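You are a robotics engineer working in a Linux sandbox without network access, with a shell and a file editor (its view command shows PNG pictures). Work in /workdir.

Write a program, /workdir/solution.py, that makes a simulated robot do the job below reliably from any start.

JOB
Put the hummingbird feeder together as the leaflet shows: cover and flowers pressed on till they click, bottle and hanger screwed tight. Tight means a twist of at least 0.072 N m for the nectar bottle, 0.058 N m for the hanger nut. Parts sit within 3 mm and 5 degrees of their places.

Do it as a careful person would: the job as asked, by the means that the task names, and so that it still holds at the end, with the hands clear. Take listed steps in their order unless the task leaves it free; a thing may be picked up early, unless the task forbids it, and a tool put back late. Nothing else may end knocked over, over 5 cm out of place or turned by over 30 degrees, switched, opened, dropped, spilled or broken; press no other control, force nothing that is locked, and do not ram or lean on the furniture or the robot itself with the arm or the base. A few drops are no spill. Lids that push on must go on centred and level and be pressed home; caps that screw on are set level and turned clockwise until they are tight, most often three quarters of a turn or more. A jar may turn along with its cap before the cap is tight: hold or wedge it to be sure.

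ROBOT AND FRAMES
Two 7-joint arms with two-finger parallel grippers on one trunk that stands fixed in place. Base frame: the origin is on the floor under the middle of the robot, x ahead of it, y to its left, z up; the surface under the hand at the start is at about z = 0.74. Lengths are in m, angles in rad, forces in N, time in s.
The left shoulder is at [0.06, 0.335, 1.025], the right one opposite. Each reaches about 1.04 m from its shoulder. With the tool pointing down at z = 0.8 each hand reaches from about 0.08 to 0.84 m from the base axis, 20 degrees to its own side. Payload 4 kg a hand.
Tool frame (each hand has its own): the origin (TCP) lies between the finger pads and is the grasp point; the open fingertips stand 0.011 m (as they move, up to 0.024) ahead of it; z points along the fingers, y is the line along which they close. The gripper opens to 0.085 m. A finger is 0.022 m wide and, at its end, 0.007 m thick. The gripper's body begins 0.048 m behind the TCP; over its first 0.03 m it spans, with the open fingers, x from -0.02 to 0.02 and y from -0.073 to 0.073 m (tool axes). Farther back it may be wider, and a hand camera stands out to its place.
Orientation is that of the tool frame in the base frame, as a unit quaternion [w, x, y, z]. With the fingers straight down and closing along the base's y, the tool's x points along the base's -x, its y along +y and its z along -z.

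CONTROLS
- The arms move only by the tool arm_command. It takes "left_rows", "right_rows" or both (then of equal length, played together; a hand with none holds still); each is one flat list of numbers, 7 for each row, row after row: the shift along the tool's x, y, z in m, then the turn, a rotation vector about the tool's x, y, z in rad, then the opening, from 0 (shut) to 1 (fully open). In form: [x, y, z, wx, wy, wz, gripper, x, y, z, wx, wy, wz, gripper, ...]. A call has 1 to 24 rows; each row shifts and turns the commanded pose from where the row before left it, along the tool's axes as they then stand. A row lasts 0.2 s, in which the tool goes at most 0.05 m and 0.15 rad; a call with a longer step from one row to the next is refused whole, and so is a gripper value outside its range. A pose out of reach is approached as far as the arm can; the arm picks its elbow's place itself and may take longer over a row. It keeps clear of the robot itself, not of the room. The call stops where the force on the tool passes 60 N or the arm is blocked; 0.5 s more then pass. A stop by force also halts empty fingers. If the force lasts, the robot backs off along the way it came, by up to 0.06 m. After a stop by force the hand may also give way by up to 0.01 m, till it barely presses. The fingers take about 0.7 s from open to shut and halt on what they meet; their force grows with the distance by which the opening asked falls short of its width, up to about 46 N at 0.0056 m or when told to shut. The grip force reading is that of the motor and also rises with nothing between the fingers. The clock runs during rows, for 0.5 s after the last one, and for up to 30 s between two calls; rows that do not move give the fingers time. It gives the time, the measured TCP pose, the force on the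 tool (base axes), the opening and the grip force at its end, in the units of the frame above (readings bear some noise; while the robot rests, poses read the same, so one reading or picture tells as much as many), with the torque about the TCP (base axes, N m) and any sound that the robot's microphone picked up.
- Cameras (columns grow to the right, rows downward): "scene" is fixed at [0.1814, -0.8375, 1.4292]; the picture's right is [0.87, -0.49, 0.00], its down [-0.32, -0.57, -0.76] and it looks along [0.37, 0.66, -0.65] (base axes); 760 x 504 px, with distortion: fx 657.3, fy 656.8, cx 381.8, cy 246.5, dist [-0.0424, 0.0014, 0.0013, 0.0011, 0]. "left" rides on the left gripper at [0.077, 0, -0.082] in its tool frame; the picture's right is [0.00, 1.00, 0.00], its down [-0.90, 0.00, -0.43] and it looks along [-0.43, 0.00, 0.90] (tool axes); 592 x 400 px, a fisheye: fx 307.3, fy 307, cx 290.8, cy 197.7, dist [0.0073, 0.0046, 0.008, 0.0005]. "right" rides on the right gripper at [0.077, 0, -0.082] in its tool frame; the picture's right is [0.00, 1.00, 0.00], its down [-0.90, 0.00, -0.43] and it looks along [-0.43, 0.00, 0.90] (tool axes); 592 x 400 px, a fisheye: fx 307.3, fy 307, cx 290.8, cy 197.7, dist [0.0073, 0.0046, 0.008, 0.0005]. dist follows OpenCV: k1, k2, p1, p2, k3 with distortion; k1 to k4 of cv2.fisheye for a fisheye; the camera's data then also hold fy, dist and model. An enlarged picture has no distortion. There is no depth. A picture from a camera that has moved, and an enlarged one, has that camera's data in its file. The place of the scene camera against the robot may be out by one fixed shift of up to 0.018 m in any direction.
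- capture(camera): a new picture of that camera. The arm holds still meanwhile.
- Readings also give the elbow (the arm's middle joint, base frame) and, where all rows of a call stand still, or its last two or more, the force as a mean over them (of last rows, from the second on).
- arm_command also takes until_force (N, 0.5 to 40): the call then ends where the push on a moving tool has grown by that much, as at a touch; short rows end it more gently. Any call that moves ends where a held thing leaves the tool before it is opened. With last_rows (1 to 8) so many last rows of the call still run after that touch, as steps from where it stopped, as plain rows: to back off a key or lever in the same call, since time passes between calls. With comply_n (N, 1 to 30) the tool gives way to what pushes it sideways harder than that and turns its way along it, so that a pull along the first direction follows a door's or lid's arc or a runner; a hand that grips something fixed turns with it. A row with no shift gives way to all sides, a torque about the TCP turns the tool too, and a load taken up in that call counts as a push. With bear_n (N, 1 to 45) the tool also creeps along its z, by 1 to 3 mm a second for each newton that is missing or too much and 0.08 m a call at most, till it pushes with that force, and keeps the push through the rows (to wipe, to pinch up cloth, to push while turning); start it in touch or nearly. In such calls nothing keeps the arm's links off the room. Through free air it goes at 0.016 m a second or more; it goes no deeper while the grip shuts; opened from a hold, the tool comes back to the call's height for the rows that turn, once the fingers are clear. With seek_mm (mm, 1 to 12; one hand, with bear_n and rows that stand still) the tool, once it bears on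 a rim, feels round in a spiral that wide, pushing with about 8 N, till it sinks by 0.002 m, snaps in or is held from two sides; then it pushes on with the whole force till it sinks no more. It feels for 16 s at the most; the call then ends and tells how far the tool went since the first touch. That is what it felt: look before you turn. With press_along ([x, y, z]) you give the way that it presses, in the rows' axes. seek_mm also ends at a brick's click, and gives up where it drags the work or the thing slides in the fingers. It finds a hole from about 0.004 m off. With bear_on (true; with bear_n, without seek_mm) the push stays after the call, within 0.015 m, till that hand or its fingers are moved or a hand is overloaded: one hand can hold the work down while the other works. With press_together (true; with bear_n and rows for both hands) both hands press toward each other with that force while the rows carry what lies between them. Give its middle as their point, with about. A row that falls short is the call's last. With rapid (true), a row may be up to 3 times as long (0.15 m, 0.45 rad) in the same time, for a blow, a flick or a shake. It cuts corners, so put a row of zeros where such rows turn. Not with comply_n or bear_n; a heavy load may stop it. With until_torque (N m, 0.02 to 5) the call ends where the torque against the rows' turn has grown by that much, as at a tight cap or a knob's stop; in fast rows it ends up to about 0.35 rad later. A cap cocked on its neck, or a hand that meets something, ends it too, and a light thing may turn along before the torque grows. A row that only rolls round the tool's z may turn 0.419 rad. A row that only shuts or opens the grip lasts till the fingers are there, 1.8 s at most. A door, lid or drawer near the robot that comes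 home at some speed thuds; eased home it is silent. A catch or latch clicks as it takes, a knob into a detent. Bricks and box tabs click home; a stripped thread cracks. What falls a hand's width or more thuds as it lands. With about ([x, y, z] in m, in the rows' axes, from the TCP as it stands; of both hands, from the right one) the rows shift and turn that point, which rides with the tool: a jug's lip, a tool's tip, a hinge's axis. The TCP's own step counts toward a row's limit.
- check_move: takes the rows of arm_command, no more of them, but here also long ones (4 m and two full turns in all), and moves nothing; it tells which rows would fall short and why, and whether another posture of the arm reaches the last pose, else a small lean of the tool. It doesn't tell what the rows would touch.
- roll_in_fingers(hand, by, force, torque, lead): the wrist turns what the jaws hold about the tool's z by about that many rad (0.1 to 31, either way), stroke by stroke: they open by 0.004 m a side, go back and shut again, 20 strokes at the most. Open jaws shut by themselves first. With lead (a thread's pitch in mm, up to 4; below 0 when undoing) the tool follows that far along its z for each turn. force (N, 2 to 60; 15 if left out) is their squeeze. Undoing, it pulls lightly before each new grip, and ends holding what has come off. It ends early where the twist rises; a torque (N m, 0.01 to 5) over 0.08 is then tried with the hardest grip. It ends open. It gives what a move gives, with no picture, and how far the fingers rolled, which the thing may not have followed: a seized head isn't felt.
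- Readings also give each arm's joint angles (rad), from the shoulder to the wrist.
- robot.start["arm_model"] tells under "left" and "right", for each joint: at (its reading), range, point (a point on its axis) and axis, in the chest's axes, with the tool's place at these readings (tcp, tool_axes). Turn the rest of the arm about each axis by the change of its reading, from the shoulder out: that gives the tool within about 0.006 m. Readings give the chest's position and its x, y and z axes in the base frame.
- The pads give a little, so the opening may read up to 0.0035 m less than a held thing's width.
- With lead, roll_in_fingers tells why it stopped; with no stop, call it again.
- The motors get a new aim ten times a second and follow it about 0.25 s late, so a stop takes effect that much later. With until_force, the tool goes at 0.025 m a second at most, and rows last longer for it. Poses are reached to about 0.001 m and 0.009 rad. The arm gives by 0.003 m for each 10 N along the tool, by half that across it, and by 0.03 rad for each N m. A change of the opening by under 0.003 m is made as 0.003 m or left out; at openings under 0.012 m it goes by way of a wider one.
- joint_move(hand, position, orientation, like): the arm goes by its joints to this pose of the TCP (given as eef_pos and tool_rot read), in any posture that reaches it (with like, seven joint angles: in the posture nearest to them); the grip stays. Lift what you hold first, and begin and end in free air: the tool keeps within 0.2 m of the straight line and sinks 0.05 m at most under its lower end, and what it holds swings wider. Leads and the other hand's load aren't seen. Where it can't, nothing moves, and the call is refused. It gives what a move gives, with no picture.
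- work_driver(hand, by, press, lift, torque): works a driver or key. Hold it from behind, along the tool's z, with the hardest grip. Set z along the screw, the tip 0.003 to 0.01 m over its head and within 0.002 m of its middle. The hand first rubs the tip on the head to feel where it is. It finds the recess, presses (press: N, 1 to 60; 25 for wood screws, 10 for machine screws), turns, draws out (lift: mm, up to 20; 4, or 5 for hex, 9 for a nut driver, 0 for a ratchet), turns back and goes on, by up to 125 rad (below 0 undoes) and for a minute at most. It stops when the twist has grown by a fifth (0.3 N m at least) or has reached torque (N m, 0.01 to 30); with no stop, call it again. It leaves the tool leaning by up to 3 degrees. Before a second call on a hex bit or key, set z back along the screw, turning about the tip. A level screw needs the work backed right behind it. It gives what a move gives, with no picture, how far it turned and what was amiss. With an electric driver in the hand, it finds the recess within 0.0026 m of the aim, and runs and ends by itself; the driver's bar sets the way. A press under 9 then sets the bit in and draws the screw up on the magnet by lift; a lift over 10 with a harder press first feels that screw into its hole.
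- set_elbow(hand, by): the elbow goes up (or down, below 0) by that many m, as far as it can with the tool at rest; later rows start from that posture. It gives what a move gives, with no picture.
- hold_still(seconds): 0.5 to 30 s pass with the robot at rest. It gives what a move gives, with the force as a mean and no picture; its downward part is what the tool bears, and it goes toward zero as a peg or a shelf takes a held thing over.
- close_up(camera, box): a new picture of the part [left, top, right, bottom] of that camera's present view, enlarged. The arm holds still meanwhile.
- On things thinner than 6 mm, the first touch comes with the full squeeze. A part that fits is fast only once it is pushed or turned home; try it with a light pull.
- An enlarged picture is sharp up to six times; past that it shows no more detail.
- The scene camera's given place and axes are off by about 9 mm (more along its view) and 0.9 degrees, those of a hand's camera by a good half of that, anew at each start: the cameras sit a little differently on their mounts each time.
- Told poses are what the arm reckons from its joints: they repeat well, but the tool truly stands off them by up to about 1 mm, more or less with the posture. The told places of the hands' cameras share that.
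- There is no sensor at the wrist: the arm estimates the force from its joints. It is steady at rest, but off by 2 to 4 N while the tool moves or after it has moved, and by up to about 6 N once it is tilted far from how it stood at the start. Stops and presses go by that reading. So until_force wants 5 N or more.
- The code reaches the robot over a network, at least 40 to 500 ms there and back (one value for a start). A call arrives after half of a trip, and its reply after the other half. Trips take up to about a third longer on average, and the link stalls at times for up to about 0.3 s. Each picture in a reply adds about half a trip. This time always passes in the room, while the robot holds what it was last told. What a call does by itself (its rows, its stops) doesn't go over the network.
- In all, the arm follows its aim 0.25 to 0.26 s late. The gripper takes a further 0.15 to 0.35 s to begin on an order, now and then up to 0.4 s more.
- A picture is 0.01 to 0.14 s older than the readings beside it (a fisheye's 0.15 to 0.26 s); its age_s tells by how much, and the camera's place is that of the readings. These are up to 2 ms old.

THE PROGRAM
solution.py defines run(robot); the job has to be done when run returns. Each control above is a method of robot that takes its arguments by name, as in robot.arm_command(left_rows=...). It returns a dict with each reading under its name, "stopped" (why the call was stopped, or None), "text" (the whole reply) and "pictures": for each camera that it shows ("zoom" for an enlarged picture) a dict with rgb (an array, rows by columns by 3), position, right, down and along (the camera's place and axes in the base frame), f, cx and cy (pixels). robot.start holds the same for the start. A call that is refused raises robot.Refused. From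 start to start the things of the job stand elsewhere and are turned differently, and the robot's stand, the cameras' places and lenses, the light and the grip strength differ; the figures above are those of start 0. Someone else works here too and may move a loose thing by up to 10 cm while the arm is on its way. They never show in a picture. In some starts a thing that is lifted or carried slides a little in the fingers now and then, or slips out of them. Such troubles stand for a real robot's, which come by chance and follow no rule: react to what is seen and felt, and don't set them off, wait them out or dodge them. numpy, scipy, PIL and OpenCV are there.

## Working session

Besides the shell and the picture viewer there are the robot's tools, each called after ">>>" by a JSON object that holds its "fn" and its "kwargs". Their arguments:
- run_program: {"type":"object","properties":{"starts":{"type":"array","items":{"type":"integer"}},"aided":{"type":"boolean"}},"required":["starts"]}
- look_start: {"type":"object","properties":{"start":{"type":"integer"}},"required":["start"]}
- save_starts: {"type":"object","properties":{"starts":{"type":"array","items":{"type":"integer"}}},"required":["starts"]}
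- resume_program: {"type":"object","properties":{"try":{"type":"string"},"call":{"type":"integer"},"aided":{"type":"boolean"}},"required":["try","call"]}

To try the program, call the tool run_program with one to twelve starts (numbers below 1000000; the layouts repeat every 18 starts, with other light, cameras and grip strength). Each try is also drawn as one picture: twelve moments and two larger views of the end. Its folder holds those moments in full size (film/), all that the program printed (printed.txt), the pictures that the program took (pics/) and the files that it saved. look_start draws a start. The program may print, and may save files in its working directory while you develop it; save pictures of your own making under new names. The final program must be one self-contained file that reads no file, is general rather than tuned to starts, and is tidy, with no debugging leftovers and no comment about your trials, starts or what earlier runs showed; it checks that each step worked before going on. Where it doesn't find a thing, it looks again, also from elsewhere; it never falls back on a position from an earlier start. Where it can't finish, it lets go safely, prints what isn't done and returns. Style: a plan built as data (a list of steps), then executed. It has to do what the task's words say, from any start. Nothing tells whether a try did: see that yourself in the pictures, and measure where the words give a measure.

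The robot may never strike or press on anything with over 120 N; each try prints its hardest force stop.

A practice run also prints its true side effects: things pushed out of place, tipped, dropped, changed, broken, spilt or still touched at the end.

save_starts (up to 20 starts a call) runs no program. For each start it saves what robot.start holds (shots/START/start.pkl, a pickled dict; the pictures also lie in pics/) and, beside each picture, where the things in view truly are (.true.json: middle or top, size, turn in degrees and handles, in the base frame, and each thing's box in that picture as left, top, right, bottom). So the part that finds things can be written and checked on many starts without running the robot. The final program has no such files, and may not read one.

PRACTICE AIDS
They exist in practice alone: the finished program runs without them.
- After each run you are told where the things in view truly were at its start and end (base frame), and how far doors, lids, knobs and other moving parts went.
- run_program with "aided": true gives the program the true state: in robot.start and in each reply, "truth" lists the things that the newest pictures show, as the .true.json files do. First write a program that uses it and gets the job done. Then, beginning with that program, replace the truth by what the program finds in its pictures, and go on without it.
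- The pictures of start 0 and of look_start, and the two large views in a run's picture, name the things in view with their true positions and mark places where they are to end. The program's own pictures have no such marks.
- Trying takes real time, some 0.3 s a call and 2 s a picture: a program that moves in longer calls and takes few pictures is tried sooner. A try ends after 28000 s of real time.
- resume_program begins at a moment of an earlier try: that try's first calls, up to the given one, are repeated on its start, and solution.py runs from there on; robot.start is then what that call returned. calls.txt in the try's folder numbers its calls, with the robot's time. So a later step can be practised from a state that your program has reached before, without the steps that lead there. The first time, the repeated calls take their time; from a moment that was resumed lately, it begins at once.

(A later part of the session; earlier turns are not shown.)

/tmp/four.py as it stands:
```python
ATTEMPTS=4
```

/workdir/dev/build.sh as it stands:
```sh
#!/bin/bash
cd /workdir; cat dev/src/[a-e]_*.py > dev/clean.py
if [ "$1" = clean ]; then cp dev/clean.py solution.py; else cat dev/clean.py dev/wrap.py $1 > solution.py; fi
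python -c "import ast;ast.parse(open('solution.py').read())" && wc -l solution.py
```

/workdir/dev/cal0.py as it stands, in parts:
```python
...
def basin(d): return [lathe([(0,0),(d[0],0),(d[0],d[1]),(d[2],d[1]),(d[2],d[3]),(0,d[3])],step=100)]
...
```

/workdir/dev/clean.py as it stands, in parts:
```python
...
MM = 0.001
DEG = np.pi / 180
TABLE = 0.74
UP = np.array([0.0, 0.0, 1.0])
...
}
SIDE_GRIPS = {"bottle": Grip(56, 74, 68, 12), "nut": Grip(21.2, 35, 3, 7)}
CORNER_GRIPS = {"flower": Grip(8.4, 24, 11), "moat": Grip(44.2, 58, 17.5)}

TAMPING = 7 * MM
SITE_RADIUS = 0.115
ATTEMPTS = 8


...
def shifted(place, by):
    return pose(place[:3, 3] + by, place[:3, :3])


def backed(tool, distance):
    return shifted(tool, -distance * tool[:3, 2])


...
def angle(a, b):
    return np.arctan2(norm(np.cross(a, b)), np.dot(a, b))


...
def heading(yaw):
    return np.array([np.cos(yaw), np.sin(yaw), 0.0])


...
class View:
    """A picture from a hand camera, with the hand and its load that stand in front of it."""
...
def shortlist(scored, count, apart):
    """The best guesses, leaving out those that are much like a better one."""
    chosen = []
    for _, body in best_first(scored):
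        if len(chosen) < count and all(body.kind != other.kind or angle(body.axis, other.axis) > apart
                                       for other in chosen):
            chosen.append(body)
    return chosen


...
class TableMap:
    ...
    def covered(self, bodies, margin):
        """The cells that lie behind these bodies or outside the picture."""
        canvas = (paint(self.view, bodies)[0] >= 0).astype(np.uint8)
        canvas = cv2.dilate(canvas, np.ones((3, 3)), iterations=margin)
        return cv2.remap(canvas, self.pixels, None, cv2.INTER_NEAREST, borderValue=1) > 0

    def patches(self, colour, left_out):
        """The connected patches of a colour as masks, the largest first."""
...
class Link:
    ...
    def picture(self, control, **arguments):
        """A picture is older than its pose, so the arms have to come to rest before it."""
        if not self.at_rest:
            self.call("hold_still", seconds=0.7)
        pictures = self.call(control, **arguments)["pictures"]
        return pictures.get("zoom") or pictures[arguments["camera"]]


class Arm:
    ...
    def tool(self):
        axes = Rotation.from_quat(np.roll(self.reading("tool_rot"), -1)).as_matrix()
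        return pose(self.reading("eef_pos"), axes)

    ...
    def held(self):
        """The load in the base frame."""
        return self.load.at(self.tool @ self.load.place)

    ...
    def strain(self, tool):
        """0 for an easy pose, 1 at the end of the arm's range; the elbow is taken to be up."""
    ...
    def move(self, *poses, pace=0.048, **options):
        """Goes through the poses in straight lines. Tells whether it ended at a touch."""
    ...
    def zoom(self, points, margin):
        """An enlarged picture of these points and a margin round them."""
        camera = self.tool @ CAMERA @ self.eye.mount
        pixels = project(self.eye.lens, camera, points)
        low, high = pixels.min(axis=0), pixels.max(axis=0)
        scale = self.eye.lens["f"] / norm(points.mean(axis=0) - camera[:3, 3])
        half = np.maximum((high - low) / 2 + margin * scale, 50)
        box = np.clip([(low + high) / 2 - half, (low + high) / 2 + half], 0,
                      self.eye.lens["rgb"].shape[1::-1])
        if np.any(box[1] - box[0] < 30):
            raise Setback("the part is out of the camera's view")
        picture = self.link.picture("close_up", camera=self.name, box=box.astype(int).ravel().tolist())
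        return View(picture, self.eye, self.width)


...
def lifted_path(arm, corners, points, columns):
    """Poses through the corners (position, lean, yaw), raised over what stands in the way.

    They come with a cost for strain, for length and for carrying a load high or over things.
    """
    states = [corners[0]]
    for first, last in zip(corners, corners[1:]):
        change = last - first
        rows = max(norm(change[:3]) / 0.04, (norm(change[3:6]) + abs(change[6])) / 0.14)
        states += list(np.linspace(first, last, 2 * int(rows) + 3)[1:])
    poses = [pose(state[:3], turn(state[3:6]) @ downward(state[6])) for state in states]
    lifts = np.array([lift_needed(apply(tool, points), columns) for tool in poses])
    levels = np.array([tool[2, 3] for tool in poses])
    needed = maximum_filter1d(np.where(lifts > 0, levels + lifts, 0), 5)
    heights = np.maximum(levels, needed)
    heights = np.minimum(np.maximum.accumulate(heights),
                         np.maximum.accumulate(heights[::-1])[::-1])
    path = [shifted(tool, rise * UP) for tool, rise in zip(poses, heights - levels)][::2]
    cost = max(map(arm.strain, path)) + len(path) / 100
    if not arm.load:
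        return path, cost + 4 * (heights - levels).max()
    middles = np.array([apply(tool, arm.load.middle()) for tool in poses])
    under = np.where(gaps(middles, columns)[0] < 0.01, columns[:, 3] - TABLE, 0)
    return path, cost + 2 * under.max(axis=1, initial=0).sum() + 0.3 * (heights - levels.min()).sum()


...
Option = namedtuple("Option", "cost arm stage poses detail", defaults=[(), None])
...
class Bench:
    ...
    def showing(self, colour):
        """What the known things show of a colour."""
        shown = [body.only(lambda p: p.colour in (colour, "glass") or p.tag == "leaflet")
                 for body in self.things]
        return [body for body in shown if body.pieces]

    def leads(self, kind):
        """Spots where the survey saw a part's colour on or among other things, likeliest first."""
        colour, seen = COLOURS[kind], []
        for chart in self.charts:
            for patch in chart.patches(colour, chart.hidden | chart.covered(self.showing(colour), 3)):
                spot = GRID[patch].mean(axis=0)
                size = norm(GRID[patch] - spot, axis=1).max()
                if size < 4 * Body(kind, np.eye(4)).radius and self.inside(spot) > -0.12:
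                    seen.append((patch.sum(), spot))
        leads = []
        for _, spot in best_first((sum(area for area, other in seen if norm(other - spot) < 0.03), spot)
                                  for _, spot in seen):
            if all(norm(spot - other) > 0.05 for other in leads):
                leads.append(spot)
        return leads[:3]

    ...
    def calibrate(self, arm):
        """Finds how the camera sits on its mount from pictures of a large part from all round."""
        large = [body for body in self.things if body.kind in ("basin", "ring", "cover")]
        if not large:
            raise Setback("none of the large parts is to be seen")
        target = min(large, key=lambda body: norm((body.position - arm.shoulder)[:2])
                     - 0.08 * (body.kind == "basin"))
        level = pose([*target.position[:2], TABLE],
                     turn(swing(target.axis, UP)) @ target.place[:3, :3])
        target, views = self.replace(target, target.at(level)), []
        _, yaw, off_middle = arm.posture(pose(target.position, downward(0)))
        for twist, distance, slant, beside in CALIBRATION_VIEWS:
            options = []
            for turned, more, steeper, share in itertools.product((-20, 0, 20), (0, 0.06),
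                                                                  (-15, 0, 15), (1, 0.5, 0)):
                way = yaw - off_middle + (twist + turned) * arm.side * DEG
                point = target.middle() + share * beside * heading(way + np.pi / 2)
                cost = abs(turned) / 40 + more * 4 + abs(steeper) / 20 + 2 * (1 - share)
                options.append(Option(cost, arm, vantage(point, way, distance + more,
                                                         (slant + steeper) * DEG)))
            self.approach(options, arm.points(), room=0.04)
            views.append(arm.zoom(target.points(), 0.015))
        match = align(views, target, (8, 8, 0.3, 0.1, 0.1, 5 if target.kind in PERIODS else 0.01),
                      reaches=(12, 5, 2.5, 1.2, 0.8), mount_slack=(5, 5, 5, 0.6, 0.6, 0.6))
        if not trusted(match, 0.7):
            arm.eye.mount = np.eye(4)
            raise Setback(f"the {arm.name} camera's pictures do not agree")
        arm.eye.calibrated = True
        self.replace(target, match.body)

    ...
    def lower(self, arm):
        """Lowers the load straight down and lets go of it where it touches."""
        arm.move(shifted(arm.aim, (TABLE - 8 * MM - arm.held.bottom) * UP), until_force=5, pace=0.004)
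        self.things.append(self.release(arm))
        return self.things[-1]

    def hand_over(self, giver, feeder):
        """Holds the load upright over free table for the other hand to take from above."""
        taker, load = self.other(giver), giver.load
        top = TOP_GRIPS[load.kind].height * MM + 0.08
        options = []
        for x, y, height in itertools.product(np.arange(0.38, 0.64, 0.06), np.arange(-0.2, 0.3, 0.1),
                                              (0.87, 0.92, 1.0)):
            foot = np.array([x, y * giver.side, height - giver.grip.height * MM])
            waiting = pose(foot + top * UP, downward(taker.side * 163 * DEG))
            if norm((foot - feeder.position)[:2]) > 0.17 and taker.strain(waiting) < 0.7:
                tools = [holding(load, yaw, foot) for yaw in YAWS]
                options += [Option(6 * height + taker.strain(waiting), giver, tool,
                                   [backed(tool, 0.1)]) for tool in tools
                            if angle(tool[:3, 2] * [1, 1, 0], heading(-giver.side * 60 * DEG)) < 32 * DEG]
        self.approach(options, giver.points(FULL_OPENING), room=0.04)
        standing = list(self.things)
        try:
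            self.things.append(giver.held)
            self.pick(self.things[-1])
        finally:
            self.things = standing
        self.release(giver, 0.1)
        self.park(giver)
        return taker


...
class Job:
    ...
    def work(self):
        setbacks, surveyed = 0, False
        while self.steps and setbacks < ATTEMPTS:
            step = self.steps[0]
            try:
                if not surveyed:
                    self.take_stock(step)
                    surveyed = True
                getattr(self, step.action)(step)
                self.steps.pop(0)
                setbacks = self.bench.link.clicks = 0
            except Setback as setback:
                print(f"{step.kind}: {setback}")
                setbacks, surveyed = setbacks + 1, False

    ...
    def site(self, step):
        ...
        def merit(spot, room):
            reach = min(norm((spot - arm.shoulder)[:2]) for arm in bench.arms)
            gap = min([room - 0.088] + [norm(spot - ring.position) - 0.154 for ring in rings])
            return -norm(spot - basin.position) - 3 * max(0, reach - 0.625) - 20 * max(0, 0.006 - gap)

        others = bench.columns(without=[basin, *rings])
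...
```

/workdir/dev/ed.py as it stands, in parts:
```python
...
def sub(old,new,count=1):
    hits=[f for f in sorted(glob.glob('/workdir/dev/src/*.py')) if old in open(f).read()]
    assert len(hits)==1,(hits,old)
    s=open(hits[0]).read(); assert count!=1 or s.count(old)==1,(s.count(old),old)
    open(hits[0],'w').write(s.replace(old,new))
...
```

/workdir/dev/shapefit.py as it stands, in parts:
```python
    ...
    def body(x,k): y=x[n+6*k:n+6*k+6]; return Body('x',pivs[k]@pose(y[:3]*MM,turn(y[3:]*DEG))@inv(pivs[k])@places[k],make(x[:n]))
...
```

>>> {"fn": "resume_program", "kwargs": {"try": "045_start304", "call": 420, "aided": true}}

```text
start 304: the program ran to its end; ended at 1192 s after 237 calls; force stops 0; side effects: none; picture: runs/046_start304/film.png
truly, at the start (base frame, m): feeder basin middle [0.515, -0.027, 0.754], turned -178.0 degrees; perch ring middle [0.601, 0.152, 0.747], turned -84.0 degrees; bottle seal middle [0.356, 0.125, 0.744], turned 59.0 degrees; rain guard middle [0.708, -0.515, 0.757], turned -98.0 degrees; ant moat middle [0.605, 0.345, 0.75], turned -16.0 degrees; basin cover middle [0.585, -0.339, 0.756], turned -96.0 degrees; feeder flower middle [0.474, -0.421, 0.751], turned -2.0 degrees; feeder flower middle [0.458, -0.503, 0.751], turned -164.0 degrees; feeder flower middle [0.355, -0.075, 0.751], turned -132.0 degrees; feeder flower middle [0.662, -0.145, 0.751], turned 41.0 degrees; feeder flower middle [0.344, -0.136, 0.751], turned 170.0 degrees; feeder flower middle [0.549, -0.189, 0.751], turned -168.0 degrees; nectar bottle middle [0.47, 0.327, 0.769], turned 160.0 degrees; hanger nut middle [0.626, -0.018, 0.748], turned 37.0 degrees; flower holder middle [0.435, -0.295, 0.749],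 turned -90.0 degrees; leaflet middle [0.849, -0.075, 0.873], turned -97.0 degrees
truly, at the end (base frame, m): feeder basin middle [0.509, -0.026, 0.754], turned -150.0 degrees; perch ring middle [0.51, -0.026, 0.753], turned -42.0 degrees; rain guard middle [0.509, -0.026, 0.899], turned -63.0 degrees; ant moat middle [0.509, -0.026, 0.926], turned -12.0 degrees; basin cover middle [0.509, -0.026, 0.777], turned -60.0 degrees; feeder flower middle [0.554, -0.026, 0.772], turned 83.0 degrees; feeder flower middle [0.464, -0.027, 0.772], turned -120.0 degrees; feeder flower middle [0.532, -0.065, 0.772], turned -104.0 degrees; feeder flower middle [0.532, 0.013, 0.772], turned 35.0 degrees; feeder flower middle [0.487, -0.065, 0.772], turned -163.0 degrees; feeder flower middle [0.487, 0.012, 0.772], turned -133.0 degrees; hanger nut middle [0.509, -0.026, 0.955], turned -166.0 degrees; flower holder middle [0.435, -0.295, 0.749], turned -90.0 degrees
The feeder is together.
calls 237 time 1191.8
```

View /workdir/runs/046_start304/film.png

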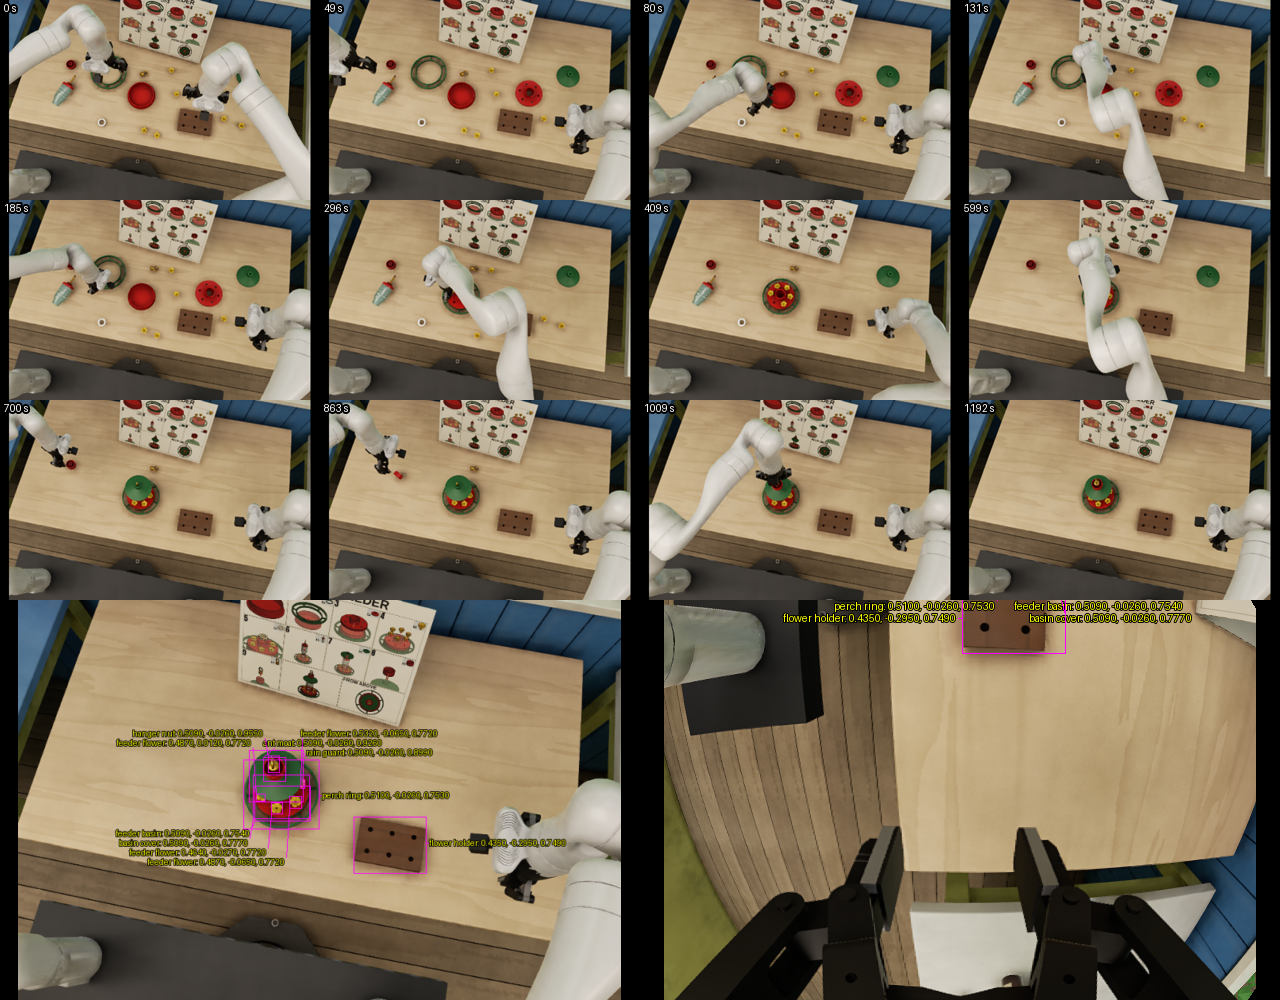

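>>> {"fn": "resume_program", "kwargs": {"try": "045_start304", "call": 649, "aided": true}}

```text
start 304: the program ran to its end; ended at 1454 s after 171 calls; force stops 0; side effects: none; picture: runs/047_start304/film.png
truly, at the start (base frame, m): feeder basin middle [0.515, -0.027, 0.754], turned -178.0 degrees; perch ring middle [0.601, 0.152, 0.747], turned -84.0 degrees; bottle seal middle [0.356, 0.125, 0.744], turned 59.0 degrees; rain guard middle [0.708, -0.515, 0.757], turned -98.0 degrees; ant moat middle [0.605, 0.345, 0.75], turned -16.0 degrees; basin cover middle [0.585, -0.339, 0.756], turned -96.0 degrees; feeder flower middle [0.474, -0.421, 0.751], turned -2.0 degrees; feeder flower middle [0.458, -0.503, 0.751], turned -164.0 degrees; feeder flower middle [0.355, -0.075, 0.751], turned -132.0 degrees; feeder flower middle [0.662, -0.145, 0.751], turned 41.0 degrees; feeder flower middle [0.344, -0.136, 0.751], turned 170.0 degrees; feeder flower middle [0.549, -0.189, 0.751], turned -168.0 degrees; nectar bottle middle [0.47, 0.327, 0.769], turned 160.0 degrees; hanger nut middle [0.626, -0.018, 0.748], turned 37.0 degrees; flower holder middle [0.435, -0.295, 0.749], turned -90.0 degrees; leaflet middle [0.849, -0.075, 0.873], turned -97.0 degrees
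truly, at the end (base frame, m): feeder basin middle [0.509, -0.026, 0.754], turned 31.0 degrees; perch ring middle [0.509, -0.026, 0.753], turned 135.0 degrees; bottle seal middle [0.509, -0.026, 0.776], turned -92.0 degrees; rain guard middle [0.509, -0.026, 0.899], turned 119.0 degrees; ant moat middle [0.509, -0.027, 0.926], turned -113.0 degrees; basin cover middle [0.509, -0.026, 0.777], turned 120.0 degrees; feeder flower middle [0.464, -0.027, 0.772], turned -97.0 degrees; feeder flower middle [0.554, -0.026, 0.772], turned 60.0 degrees; feeder flower middle [0.486, 0.013, 0.772], turned 76.0 degrees; feeder flower middle [0.487, -0.065, 0.772], turned -145.0 degrees; feeder flower middle [0.531, 0.013, 0.772], turned 18.0 degrees; feeder flower middle [0.532, -0.065, 0.772], turned 48.0 degrees; nectar bottle middle [0.509, -0.026, 0.862], turned -37.0 degrees; hanger nut middle [0.509, -0.026, 0.955], turned 15.0 degrees; flower holder middle [0.435, -0.295, 0.749], turned -90.0 degrees
The feeder is together.
calls 171 time 1453.9
```

View /workdir/runs/047_start304/film.png

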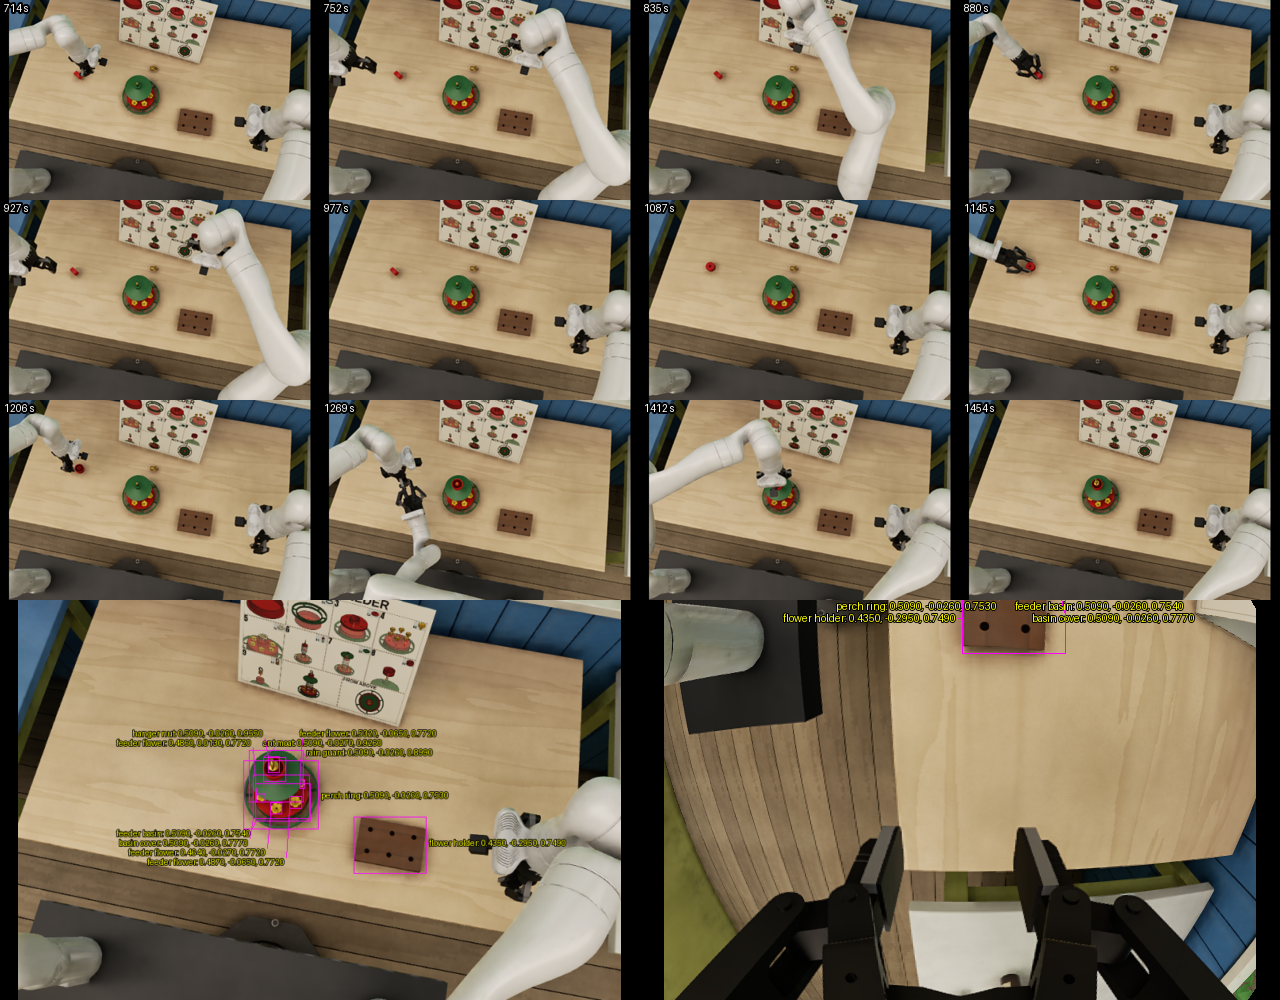

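```bash
cd /workdir; cat /tmp/mv.py; python /tmp/mv.py 047_start304 moat 2>&1 | tail -20;  python /tmp/mv.py 046_start304 moat 2>&1 | tail -20
```

```text
exec(open('/workdir/dev/replay.py').read().split("if __name__")[0])
d,L=load(sys.argv[1]); last={}
for i,(n,k,r) in enumerate(L):
    if isinstance(r,dict):
        for t in r.get('truth') or []:
            if KIND[t['name']] in sys.argv[2:]:
                c=np.array(t['centre']); p=last.get(t['name'])
                if p is None or np.linalg.norm(c-p[1])>0.004: print(i,'(prev seen',p and p[0],')',t['name'],c,t['tilt'])
                last[t['name']]=(i,c)
0 (prev seen None ) ant moat [0.593 0.344 0.75 ] 180
40 (prev seen 39 ) ant moat [0.59  0.301 0.786] 90
41 (prev seen 40 ) ant moat [0.59  0.3   0.761] 90
61 (prev seen 60 ) ant moat [0.591 0.299 0.775] 0
62 (prev seen 61 ) ant moat [0.591 0.298 0.751] 0
74 (prev seen 73 ) ant moat [0.509 0.011 0.98 ] 0
77 (prev seen 76 ) ant moat [ 0.509 -0.027  0.96 ] 1
79 (prev seen 78 ) ant moat [ 0.509 -0.027  0.926] 1
0 (prev seen None ) ant moat [0.554 0.29  0.762] 90
116 (prev seen 115 ) ant moat [0.55  0.29  0.796] 2
117 (prev seen 116 ) ant moat [0.55  0.291 0.752] 2
129 (prev seen 128 ) ant moat [0.499 0.009 0.98 ] 0
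132 (prev seen 131 ) ant moat [ 0.508 -0.027  0.959] 2
135 (prev seen 134 ) ant moat [ 0.508 -0.027  0.926] 1
219 (prev seen 218 ) ant moat [ 0.505 -0.029  0.926] 0
```

```bash
cd /workdir; python dev/state.py 043_start223 7 2>&1 | tail -1;  cat /tmp/four.py >> /tmp/state.py; echo >> /tmp/state.py; dev/build.sh /tmp/state.py
```

```text
resume at call 222 (now 223)
1969 solution.py
```

>>> {"fn": "resume_program", "kwargs": {"try": "043_start223", "call": 437, "aided": true}}

```text
start 223: the program ran to its end; ended at 1378 s after 472 calls; force stops 0; side effects: none; picture: runs/048_start223/film.png
truly, at the start (base frame, m): feeder basin middle [0.567, -0.029, 0.754], turned -119.0 degrees; perch ring middle [0.592, 0.214, 0.747], turned -88.0 degrees; bottle seal middle [0.378, -0.004, 0.744], turned -56.0 degrees; rain guard middle [0.66, -0.415, 0.757], turned -99.0 degrees; ant moat middle [0.385, 0.222, 0.75], turned 14.0 degrees; basin cover middle [0.592, -0.22, 0.756], turned 14.0 degrees; feeder flower middle [0.367, 0.101, 0.751], turned 83.0 degrees; feeder flower middle [0.335, -0.19, 0.751], turned -121.0 degrees; feeder flower middle [0.423, -0.067, 0.751], turned 45.0 degrees; feeder flower middle [0.362, -0.062, 0.751], turned 16.0 degrees; feeder flower middle [0.439, -0.126, 0.751], turned 42.0 degrees; feeder flower middle [0.419, -0.408, 0.751], turned -129.0 degrees; nectar bottle middle [0.6, 0.427, 0.769], turned 121.0 degrees; hanger nut middle [0.444, 0.303, 0.748], turned -11.0 degrees; flower holder middle [0.435, -0.245, 0.749], turned -90.0 degrees
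truly, at the end (base frame, m): feeder basin middle [0.575, -0.028, 0.754], turned -88.0 degrees; perch ring middle [0.575, -0.028, 0.753], turned -40.0 degrees; bottle seal middle [0.576, -0.028, 0.776], turned -31.0 degrees; rain guard middle [0.575, -0.028, 0.899], turned -60.0 degrees; ant moat middle [0.575, -0.028, 0.926], turned 37.0 degrees; basin cover middle [0.575, -0.028, 0.777], turned 47.0 degrees; feeder flower middle [0.606, 0.005, 0.772], turned -172.0 degrees; feeder flower middle [0.544, -0.061, 0.772], turned -35.0 degrees; feeder flower middle [0.588, -0.071, 0.772], turned 82.0 degrees; feeder flower middle [0.562, 0.015, 0.772], turned 40.0 degrees; feeder flower middle [0.531, -0.018, 0.772], turned 82.0 degrees; feeder flower middle [0.619, -0.038, 0.772], turned -117.0 degrees; nectar bottle middle [0.575, -0.028, 0.862], turned 144.0 degrees; hanger nut middle [0.575, -0.028, 0.955], turned 120.0 degrees; flower holder middle [0.435, -0.245, 0.749], turned -90.0 degrees
nut: the part slipped out of the fingers
The feeder is together.
calls 472 time 1377.7
```

```bash
cd /workdir; dev/build.sh clean; awk 'length>100{print FILENAME":"FNR": "length}' dev/src/*.py; cat dev/wrap.py; cat dev/ed.py; python - <<'EOF'
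import ast,re
src=open('/workdir/dev/clean.py').read(); t=ast.parse(src)
names=set()
for n in ast.walk(t):
    if isinstance(n,(ast.FunctionDef,ast.ClassDef)): names.add(n.name)
for n in t.body:
    if isinstance(n,ast.Assign):
        for x in ast.walk(n.targets[0]):
            if isinstance(x,ast.Name): names.add(x.id)
    if isinstance(n,(ast.Import,ast.ImportFrom)):
        for a in n.names: names.add(a.asname or a.name)
print('once only:',[n for n in names if len(re.findall(r'\b'+n+r'\b',src))<2])
for f in ast.walk(t):
    if isinstance(f,ast.FunctionDef):
        st={x.id for x in ast.walk(f) if isinstance(x,ast.Name) and isinstance(x.ctx,ast.Store)}|{a.arg for a in f.args.args}
        ld={x.id for x in ast.walk(f) if isinstance(x,ast.Name) and isinstance(x.ctx,ast.Load)}
        u=st-ld-{'_','self'}
        if u: print(f.name,u)
EOF
```

```text
1933 solution.py
dev/src/b_vision.py:330: 102
dev/src/c_arm.py:202: 103
dev/src/c_arm.py:254: 101
dev/src/d_bench.py:274: 102
dev/src/d_bench.py:280: 104
dev/src/d_bench.py:438: 102
dev/src/d_bench.py:447: 101
dev/src/d_bench.py:455: 106
dev/src/e_job.py:90: 102


# DEV WRAPPER
import pickle as _pk, traceback as _tb
_run=run
class _Rec:
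    def __init__(s,robot):
        s.r=robot; s.Refused=robot.Refused; s.start=robot.start
        s.log=[('start',{},robot.start)]; s.n=0
    def __getattr__(s,name):
        def f(**kw):
            try: r=getattr(s.r,name)(**kw)
            except s.Refused as e:
                s.log.append((name,kw,str(e))); raise
            s.n+=1
            q=dict(r); q['pictures']={c:{k:(cv2.imencode('.png',v)[1] if k=='rgb' else v) for k,v in p.items()} for c,p in r.get('pictures',{}).items()}
            s.log.append((name,kw,q)); return r
        return f
def run(robot):
    rec=_Rec(robot)
    try: _run(rec)
    except Exception: print(_tb.format_exc()[-900:])
    print('calls',rec.n,'time',[r['time_s'] for n,k,r in rec.log if isinstance(r,dict) and 'time_s' in r][-1])
    _pk.dump(rec.log,open('log.pkl','wb'))
import glob
def sub(old,new,count=1):
    hits=[f for f in sorted(glob.glob('/workdir/dev/src/*.py')) if old in open(f).read()]
    assert len(hits)==1,(hits,old)
    s=open(hits[0]).read(); assert count!=1 or s.count(old)==1,(s.count(old),old)
    open(hits[0],'w').write(s.replace(old,new))
def between(a,b,new):
    hits=[f for f in sorted(glob.glob('/workdir/dev/src/*.py')) if a in open(f).read()]
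    assert len(hits)==1,(hits,a)
    s=open(hits[0]).read(); i=s.index(a); j=s.index(b,i+1) if b else len(s)
    open(hits[0],'w').write(s[:i]+new+s[j:])
once only: []
find_leaflet {'score'}
site {'step'}
make_room {'step'}
```

```bash
cd /workdir; cat > /tmp/e1.py <<'EOF'
exec(open('/workdir/dev/ed.py').read())
sub('''        if len(chosen) < count and all(body.kind != other.kind or angle(body.axis, other.axis) > apart
                                       for other in chosen):
            chosen.append(body)
''','''        alike = [other for other in chosen if other.kind == body.kind]
        if len(chosen) < count and all(angle(body.axis, other.axis) > apart for other in alike):
            chosen.append(body)
''')
sub('''        picture = self.link.picture("close_up", camera=self.name, box=box.astype(int).ravel().tolist())
        return View(picture, self.eye, self.width)
''','''        box = box.astype(int).ravel().tolist()
        return View(self.link.picture("close_up", camera=self.name, box=box), self.eye, self.width)
''')
sub('''    return path, cost + 2 * under.max(axis=1, initial=0).sum() + 0.3 * (heights - levels.min()).sum()
''','''    cost += 2 * under.max(axis=1, initial=0).sum()
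    return path, cost + 0.3 * (heights - levels.min()).sum()
''')
sub('''            for patch in chart.patches(colour, chart.hidden | chart.covered(self.showing(colour), 3)):
''','''            explained = chart.hidden | chart.covered(self.showing(colour), 3)
            for patch in chart.patches(colour, explained):
''')
sub('''        leads = []
        for _, spot in best_first((sum(area for area, other in seen if norm(other - spot) < 0.03), spot)
                                  for _, spot in seen):
''','''        scored = [(sum(area for area, other in seen if norm(other - spot) < 0.03), spot)
                  for _, spot in seen]
        leads = []
        for _, spot in best_first(scored):
''')
sub('''        arm.move(shifted(arm.aim, (TABLE - 8 * MM - arm.held.bottom) * UP), until_force=5, pace=0.004)
''','''        depth = arm.held.bottom - TABLE + 8 * MM
        arm.move(shifted(arm.aim, -depth * UP), until_force=5, pace=0.004)
''')
sub('''        options = []
        for x, y, height in itertools.product(np.arange(0.38, 0.64, 0.06), np.arange(-0.2, 0.3, 0.1),
                                              (0.87, 0.92, 1.0)):
''','''        inward, options = heading(-giver.side * 60 * DEG), []
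        for x, y, height in itertools.product(np.arange(0.38, 0.64, 0.06),
                                              np.arange(-0.2, 0.3, 0.1), (0.87, 0.92, 1.0)):
''')
sub('''                options += [Option(6 * height + taker.strain(waiting), giver, tool,
                                   [backed(tool, 0.1)]) for tool in tools
                            if angle(tool[:3, 2] * [1, 1, 0], heading(-giver.side * 60 * DEG)) < 32 * DEG]
''','''                cost = 6 * height + taker.strain(waiting)
                options += [Option(cost, giver, tool, [backed(tool, 0.1)]) for tool in tools
                            if angle(tool[:3, 2] * [1, 1, 0], inward) < 32 * DEG]
''')
sub('''            return -norm(spot - basin.position) - 3 * max(0, reach - 0.625) - 20 * max(0, 0.006 - gap)
''','''            flaws = 3 * max(0, reach - 0.625) + 20 * max(0, 0.006 - gap)
            return -norm(spot - basin.position) - flaws
''')
sub('''SIDE_GRIPS = {"bottle"''','''
# Grips on parts that lie on their side, and on parts that have fallen on their face.
SIDE_GRIPS = {"bottle"''')
sub('''TAMPING = 7 * MM
SITE_RADIUS = 0.115
ATTEMPTS = 8
''','''TAMPING = 7 * MM        # the opening with which the fingertips push the seal down
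SITE_RADIUS = 0.115     # the room that is kept free round the feeder's axis
ATTEMPTS = 8            # setbacks in one step before the job is given up
''')
sub('''            except Setback as setback:
                print(f"{step.kind}: {setback}")
''','''            except (Setback, ValueError, cv2.error) as setback:
                print(f"{step.kind}: {setback}")
''')
EOF
python /tmp/e1.py; dev/build.sh; awk 'length>100{print FILENAME":"FNR": "length}' dev/src/*.py; python /tmp/r.py 045_start300 60 2>&1 | tail -5
```

```text
1964 solution.py
enough
```

```bash
cd /workdir; dev/build.sh; tail -5 solution.py | cut -c1-120; grep -n "^ATTEMPTS" solution.py
```

```text
1964 solution.py
    rec=_Rec(robot)
    try: _run(rec)
    except Exception: print(_tb.format_exc()[-900:])
    print('calls',rec.n,'time',[r['time_s'] for n,k,r in rec.log if isinstance(r,dict) and 'time_s' in r][-1])
    _pk.dump(rec.log,open('log.pkl','wb'))
66:ATTEMPTS = 8            # setbacks in one step before the job is given up
```

>>> {"fn": "run_program", "kwargs": {"starts": [500,501,502,503,504,505]}}

```text
start 500: the program ran to its end; ended at 998 s after 504 calls; force stops 0; side effects: none; picture: runs/049_start500/film.png
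truly, at the start (base frame, m): feeder basin middle [0.569, -0.101, 0.754], turned 85.0 degrees; perch ring middle [0.643, 0.109, 0.747], turned -19.0 degrees; bottle seal middle [0.678, -0.06, 0.744], turned 176.0 degrees; rain guard middle [0.53, -0.541, 0.757], turned -96.0 degrees; ant moat middle [0.442, -0.024, 0.75], turned -80.0 degrees; basin cover middle [0.708, -0.313, 0.756], turned 113.0 degrees; feeder flower middle [0.475, -0.233, 0.751], turned -83.0 degrees; feeder flower middle [0.469, 0.104, 0.751], turned -166.0 degrees; feeder flower middle [0.571, -0.288, 0.751], turned -119.0 degrees; feeder flower middle [0.53, -0.223, 0.751], turned 55.0 degrees; feeder flower middle [0.387, -0.283, 0.751], turned -59.0 degrees; feeder flower middle [0.384, -0.414, 0.751], turned 143.0 degrees; nectar bottle middle [0.515, 0.333, 0.769], turned 134.0 degrees; hanger nut middle [0.39, 0.087, 0.748], turned -85.0 degrees; flower holder middle [0.485, -0.345, 0.749], turned -90.0 degrees
truly, at the end (base frame, m): feeder basin middle [0.578, -0.099, 0.754], turned 125.0 degrees; perch ring middle [0.578, -0.1, 0.753], turned 37.0 degrees; bottle seal middle [0.579, -0.1, 0.776], turned -141.0 degrees; rain guard middle [0.578, -0.099, 0.899], turned -75.0 degrees; ant moat middle [0.578, -0.099, 0.926], turned -59.0 degrees; basin cover middle [0.578, -0.099, 0.777], turned 161.0 degrees; feeder flower middle [0.535, -0.084, 0.772], turned -22.0 degrees; feeder flower middle [0.544, -0.129, 0.772], turned -124.0 degrees; feeder flower middle [0.612, -0.07, 0.772], turned -79.0 degrees; feeder flower middle [0.62, -0.114, 0.772], turned 90.0 degrees; feeder flower middle [0.586, -0.144, 0.772], turned 37.0 degrees; feeder flower middle [0.57, -0.055, 0.772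], turned 179.0 degrees; nectar bottle middle [0.578, -0.099, 0.862], turned 150.0 degrees; hanger nut middle [0.578, -0.099, 0.955], turned 120.0 degrees; flower holder middle [0.485, -0.345, 0.749], turned -90.0 degrees
The feeder is together.
calls 504 time 997.6

start 501: the program ran to its end; ended at 848 s after 506 calls; force stops 0; side effects: none; picture: runs/049_start501/film.png
truly, at the start (base frame, m): feeder basin middle [0.533, 0.092, 0.754], turned 0.0 degrees; perch ring middle [0.653, 0.269, 0.747], turned -95.0 degrees; bottle seal middle [0.404, 0.206, 0.744], turned 24.0 degrees; rain guard middle [0.459, -0.362, 0.757], turned 18.0 degrees; ant moat middle [0.5, 0.234, 0.75], turned 86.0 degrees; basin cover middle [0.643, -0.102, 0.756], turned 41.0 degrees; feeder flower middle [0.387, 0.019, 0.751], turned -10.0 degrees; feeder flower middle [0.471, -0.019, 0.751], turned 110.0 degrees; feeder flower middle [0.398, -0.1, 0.751], turned 149.0 degrees; feeder flower middle [0.405, 0.142, 0.751], turned 127.0 degrees; feeder flower middle [0.598, -0.307, 0.751], turned 133.0 degrees; feeder flower middle [0.651, 0.026, 0.751], turned -98.0 degrees; nectar bottle middle [0.599, 0.558, 0.769], turned 76.0 degrees; hanger nut middle [0.733, 0.442, 0.748], turned 151.0 degrees; flower holder middle [0.485, -0.145, 0.749], turned -90.0 degrees
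truly, at the end (base frame, m): feeder basin middle [0.53, 0.095, 0.754], turned 34.0 degrees; perch ring middle [0.531, 0.095, 0.753], turned -46.0 degrees; bottle seal middle [0.53, 0.095, 0.776], turned 46.0 degrees; rain guard middle [0.53, 0.095, 0.899], turned 71.0 degrees; ant moat middle [0.53, 0.095, 0.926], turned 111.0 degrees; basin cover middle [0.53, 0.095, 0.777], turned 79.0 degrees; feeder flower middle [0.539, 0.139, 0.772], turned 29.0 degrees; feeder flower middle [0.564, 0.065, 0.772], turned 142.0 degrees; feeder flower middle [0.573, 0.109, 0.772], turned 172.0 degrees; feeder flower middle [0.497, 0.125, 0.772], turned 160.0 degrees; feeder flower middle [0.488, 0.081, 0.772], turned 173.0 degrees; feeder flower middle [0.521, 0.051, 0.772], turned -70.0 degrees; nectar bottle middle [0.53, 0.095, 0.862], turned 146.0 degrees; hanger nut middle [0.53, 0.095, 0.955], turned 91.0 degrees
The feeder is together.
calls 506 time 847.8

start 502: the program ran to its end; ended at 1066 s after 670 calls; force stops 0; side effects: hum hanger is still touched; picture: runs/049_start502/film.png
truly, at the start (base frame, m): feeder basin middle [0.515, -0.028, 0.754], turned -178.0 degrees; perch ring middle [0.601, 0.152, 0.747], turned -84.0 degrees; bottle seal middle [0.356, 0.125, 0.744], turned 59.0 degrees; rain guard middle [0.707, -0.515, 0.757], turned -98.0 degrees; ant moat middle [0.605, 0.345, 0.75], turned -16.0 degrees; basin cover middle [0.585, -0.339, 0.756], turned -96.0 degrees; feeder flower middle [0.474, -0.421, 0.751], turned -2.0 degrees; feeder flower middle [0.457, -0.503, 0.751], turned -164.0 degrees; feeder flower middle [0.355, -0.075, 0.751], turned -132.0 degrees; feeder flower middle [0.662, -0.145, 0.751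], turned 41.0 degrees; feeder flower middle [0.344, -0.136, 0.751], turned 170.0 degrees; feeder flower middle [0.549, -0.19, 0.751], turned -168.0 degrees; nectar bottle middle [0.47, 0.327, 0.769], turned 160.0 degrees; hanger nut middle [0.626, -0.019, 0.748], turned 37.0 degrees; flower holder middle [0.435, -0.295, 0.749], turned -90.0 degrees; leaflet middle [0.849, -0.075, 0.873], turned -97.0 degrees
truly, at the end (base frame, m): feeder basin middle [0.515, -0.022, 0.754], turned -172.0 degrees; perch ring middle [0.515, -0.023, 0.753], turned -83.0 degrees; bottle seal middle [0.515, -0.021, 0.776], turned 63.0 degrees; rain guard middle [0.515, -0.022, 0.899], turned -92.0 degrees; ant moat middle [0.516, -0.022, 0.926], turned -10.0 degrees; basin cover middle [0.515, -0.022, 0.777], turned -99.0 degrees; feeder flower middle [0.473, -0.038, 0.772], turned 61.0 degrees; feeder flower middle [0.557, -0.006, 0.772], turned 139.0 degrees; feeder flower middle [0.48, 0.006, 0.772], turned -129.0 degrees; feeder flower middle [0.508, -0.067, 0.772], turned 28.0 degrees; feeder flower middle [0.522, 0.022, 0.772], turned 174.0 degrees; feeder flower middle [0.55, -0.051, 0.772], turned -160.0 degrees; nectar bottle middle [0.515, -0.022, 0.862], turned 119.0 degrees; hanger nut middle [0.503, 0.2, 0.888], turned 118.0 degrees; flower holder middle [0.434, -0.295, 0.749], turned -90.0 degrees; leaflet middle [0.849, -0.075, 0.873], turned -97.0 degrees
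ring: the fingers missed the ring
cover: the part slipped out of the fingers
guard: the part slipped out of the fingers
moat: the part slipped out of the fingers
nut: the right arm fell short
nut: the right arm fell short
nut: the right arm fell short
nut: the right arm fell short
nut: the right arm fell short
nut: the right arm fell short
nut: the right arm fell short
nut: the right arm fell short
while clearing the hands: the right arm fell short
Not done: nut
calls 670 time 1066.2

start 503: the program ran to its end; ended at 794 s after 501 calls; force stops 0; side effects: none; picture: runs/049_start503/film.png
truly, at the start (base frame, m): feeder basin middle [0.444, -0.076, 0.754], turned 170.0 degrees; perch ring middle [0.597, 0.134, 0.747], turned -82.0 degrees; bottle seal middle [0.579, -0.046, 0.744], turned 31.0 degrees; rain guard middle [0.465, -0.501, 0.757], turned -58.0 degrees; ant moat middle [0.416, 0.181, 0.75], turned 92.0 degrees; basin cover middle [0.65, -0.196, 0.756], turned -78.0 degrees; feeder flower middle [0.694, -0.364, 0.751], turned 104.0 degrees; feeder flower middle [0.421, 0.029, 0.751], turned -5.0 degrees; feeder flower middle [0.391, -0.371, 0.751], turned 156.0 degrees; feeder flower middle [0.598, -0.435, 0.751], turned -80.0 degrees; feeder flower middle [0.627, -0.384, 0.751], turned -122.0 degrees; feeder flower middle [0.383, -0.181, 0.751], turned -84.0 degrees; nectar bottle middle [0.53, 0.333, 0.769], turned -160.0 degrees; hanger nut middle [0.449, 0.118, 0.748], turned -174.0 degrees; flower holder middle [0.485, -0.295, 0.749], turned -90.0 degrees
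truly, at the end (base frame, m): feeder basin middle [0.434, -0.075, 0.754], turned -160.0 degrees; perch ring middle [0.434, -0.076, 0.753], turned -41.0 degrees; bottle seal middle [0.433, -0.076, 0.776], turned 60.0 degrees; rain guard middle [0.434, -0.075, 0.899], turned -21.0 degrees; ant moat middle [0.434, -0.075, 0.926], turned 114.0 degrees; basin cover middle [0.434, -0.075, 0.777], turned -45.0 degrees; feeder flower middle [0.477, -0.063, 0.772], turned 79.0 degrees; feeder flower middle [0.402, -0.044, 0.772], turned 24.0 degrees; feeder flower middle [0.466, -0.107, 0.772], turned -178.0 degrees; feeder flower middle [0.39, -0.087, 0.772], turned -47.0 degrees; feeder flower middle [0.445, -0.032, 0.772], turned -64.0 degrees; feeder flower middle [0.422, -0.119, 0.772], turned -47.0 degrees; nectar bottle middle [0.434, -0.075, 0.862], turned 175.0 degrees; hanger nut middle [0.434, -0.075, 0.955], turned -180.0 degrees; flower holder middle [0.485, -0.295, 0.749], turned -90.0 degrees
The feeder is together.
calls 501 time 794.4

start 504: the program ran to its end; ended at 801 s after 504 calls; force stops 0; side effects: none; picture: runs/049_start504/film.png
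truly, at the start (base frame, m): feeder basin middle [0.565, -0.093, 0.754], turned 106.0 degrees; perch ring middle [0.592, 0.154, 0.747], turned -82.0 degrees; bottle seal middle [0.348, 0.043, 0.744], turned 19.0 degrees; rain guard middle [0.555, -0.487, 0.757], turned 106.0 degrees; ant moat middle [0.36, 0.14, 0.75], turned -116.0 degrees; basin cover middle [0.59, -0.272, 0.756], turned -98.0 degrees; feeder flower middle [0.421, -0.021, 0.751], turned -92.0 degrees; feeder flower middle [0.332, -0.085, 0.751], turned -121.0 degrees; feeder flower middle [0.335, -0.404, 0.751], turned -162.0 degrees; feeder flower middle [0.443, -0.129, 0.751], turned 30.0 degrees; feeder flower middle [0.373, -0.132, 0.751], turned 9.0 degrees; feeder flower middle [0.45, -0.075, 0.751], turned -143.0 degrees; nectar bottle middle [0.389, 0.348, 0.769], turned 166.0 degrees; hanger nut middle [0.513, 0.368, 0.748], turned -44.0 degrees; flower holder middle [0.435, -0.295, 0.749], turned -90.0 degrees; leaflet middle [0.81, -0.142, 0.873], turned -88.0 degrees
truly, at the end (base frame, m): feeder basin middle [0.563, -0.094, 0.754], turned 146.0 degrees; perch ring middle [0.563, -0.094, 0.753], turned -25.0 degrees; bottle seal middle [0.562, -0.094, 0.776], turned 58.0 degrees; rain guard middle [0.563, -0.094, 0.899], turned 128.0 degrees; ant moat middle [0.562, -0.093, 0.926], turned -94.0 degrees; basin cover middle [0.563, -0.094, 0.777], turned -50.0 degrees; feeder flower middle [0.578, -0.051, 0.772], turned -53.0 degrees; feeder flower middle [0.534, -0.059, 0.772], turned -141.0 degrees; feeder flower middle [0.591, -0.128, 0.772], turned -156.0 degrees; feeder flower middle [0.547, -0.136, 0.772], turned 79.0 degrees; feeder flower middle [0.607, -0.086, 0.772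], turned 49.0 degrees; feeder flower middle [0.518, -0.101, 0.772], turned -127.0 degrees; nectar bottle middle [0.563, -0.094, 0.862], turned 148.0 degrees; hanger nut middle [0.563, -0.094, 0.955], turned 120.0 degrees; flower holder middle [0.435, -0.295, 0.749], turned -90.0 degrees
The feeder is together.
calls 504 time 801.4

start 505: the program ran to its end; ended at 1139 s after 773 calls; force stops 0; side effects: none; picture: runs/049_start505/film.png
truly, at the start (base frame, m): feeder basin middle [0.662, -0.068, 0.754], turned -105.0 degrees; perch ring middle [0.653, 0.132, 0.747], turned 87.0 degrees; bottle seal middle [0.428, -0.251, 0.744], turned -72.0 degrees; rain guard middle [0.562, -0.494, 0.757], turned -126.0 degrees; ant moat middle [0.523, 0.129, 0.75], turned -9.0 degrees; basin cover middle [0.773, -0.244, 0.756], turned -99.0 degrees; feeder flower middle [0.475, -0.095, 0.751], turned -127.0 degrees; feeder flower middle [0.657, -0.376, 0.751], turned 100.0 degrees; feeder flower middle [0.453, -0.361, 0.751], turned -45.0 degrees; feeder flower middle [0.801, -0.378, 0.751], turned -94.0 degrees; feeder flower middle [0.529, -0.022, 0.751], turned 105.0 degrees; feeder flower middle [0.473, -0.033, 0.751], turned 18.0 degrees; nectar bottle middle [0.894, 0.178, 0.769], turned 12.0 degrees; hanger nut middle [0.606, 0.259, 0.748], turned -94.0 degrees; flower holder middle [0.535, -0.295, 0.749], turned -90.0 degrees
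truly, at the end (base frame, m): feeder basin middle [0.64, -0.074, 0.754], turned 113.0 degrees; perch ring middle [0.639, -0.074, 0.753], turned -30.0 degrees; bottle seal middle [0.64, -0.075, 0.776], turned 147.0 degrees; rain guard middle [0.64, -0.074, 0.899], turned -69.0 degrees; ant moat middle [0.64, -0.073, 0.926], turned 15.0 degrees; basin cover middle [0.64, -0.074, 0.777], turned 113.0 degrees; feeder flower middle [0.595, -0.068, 0.772], turned 83.0 degrees; feeder flower middle [0.622, -0.032, 0.772], turned -44.0 degrees; feeder flower middle [0.667, -0.038, 0.772], turned -174.0 degrees; feeder flower middle [0.613, -0.11, 0.772], turned 110.0 degrees; feeder flower middle [0.685, -0.079, 0.772], turned -34.0 degrees; feeder flower middle [0.657, -0.115, 0.772], turned -146.0 degrees; nectar bottle middle [0.64, -0.074, 0.862], turned -58.0 degrees; hanger nut middle [0.64, -0.074, 0.955], turned -105.0 degrees; flower holder middle [0.535, -0.295, 0.749], turned -90.0 degrees
cover: the part slipped out of the fingers
bottle: the part slipped out of the fingers
nut: the part slipped out of the fingers
nut: stopped in row 23 (left hand): the arm was blocked (upper arm on something outside); the commanded pose is now the measured one
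The feeder is together.
calls 773 time 1139.0
```

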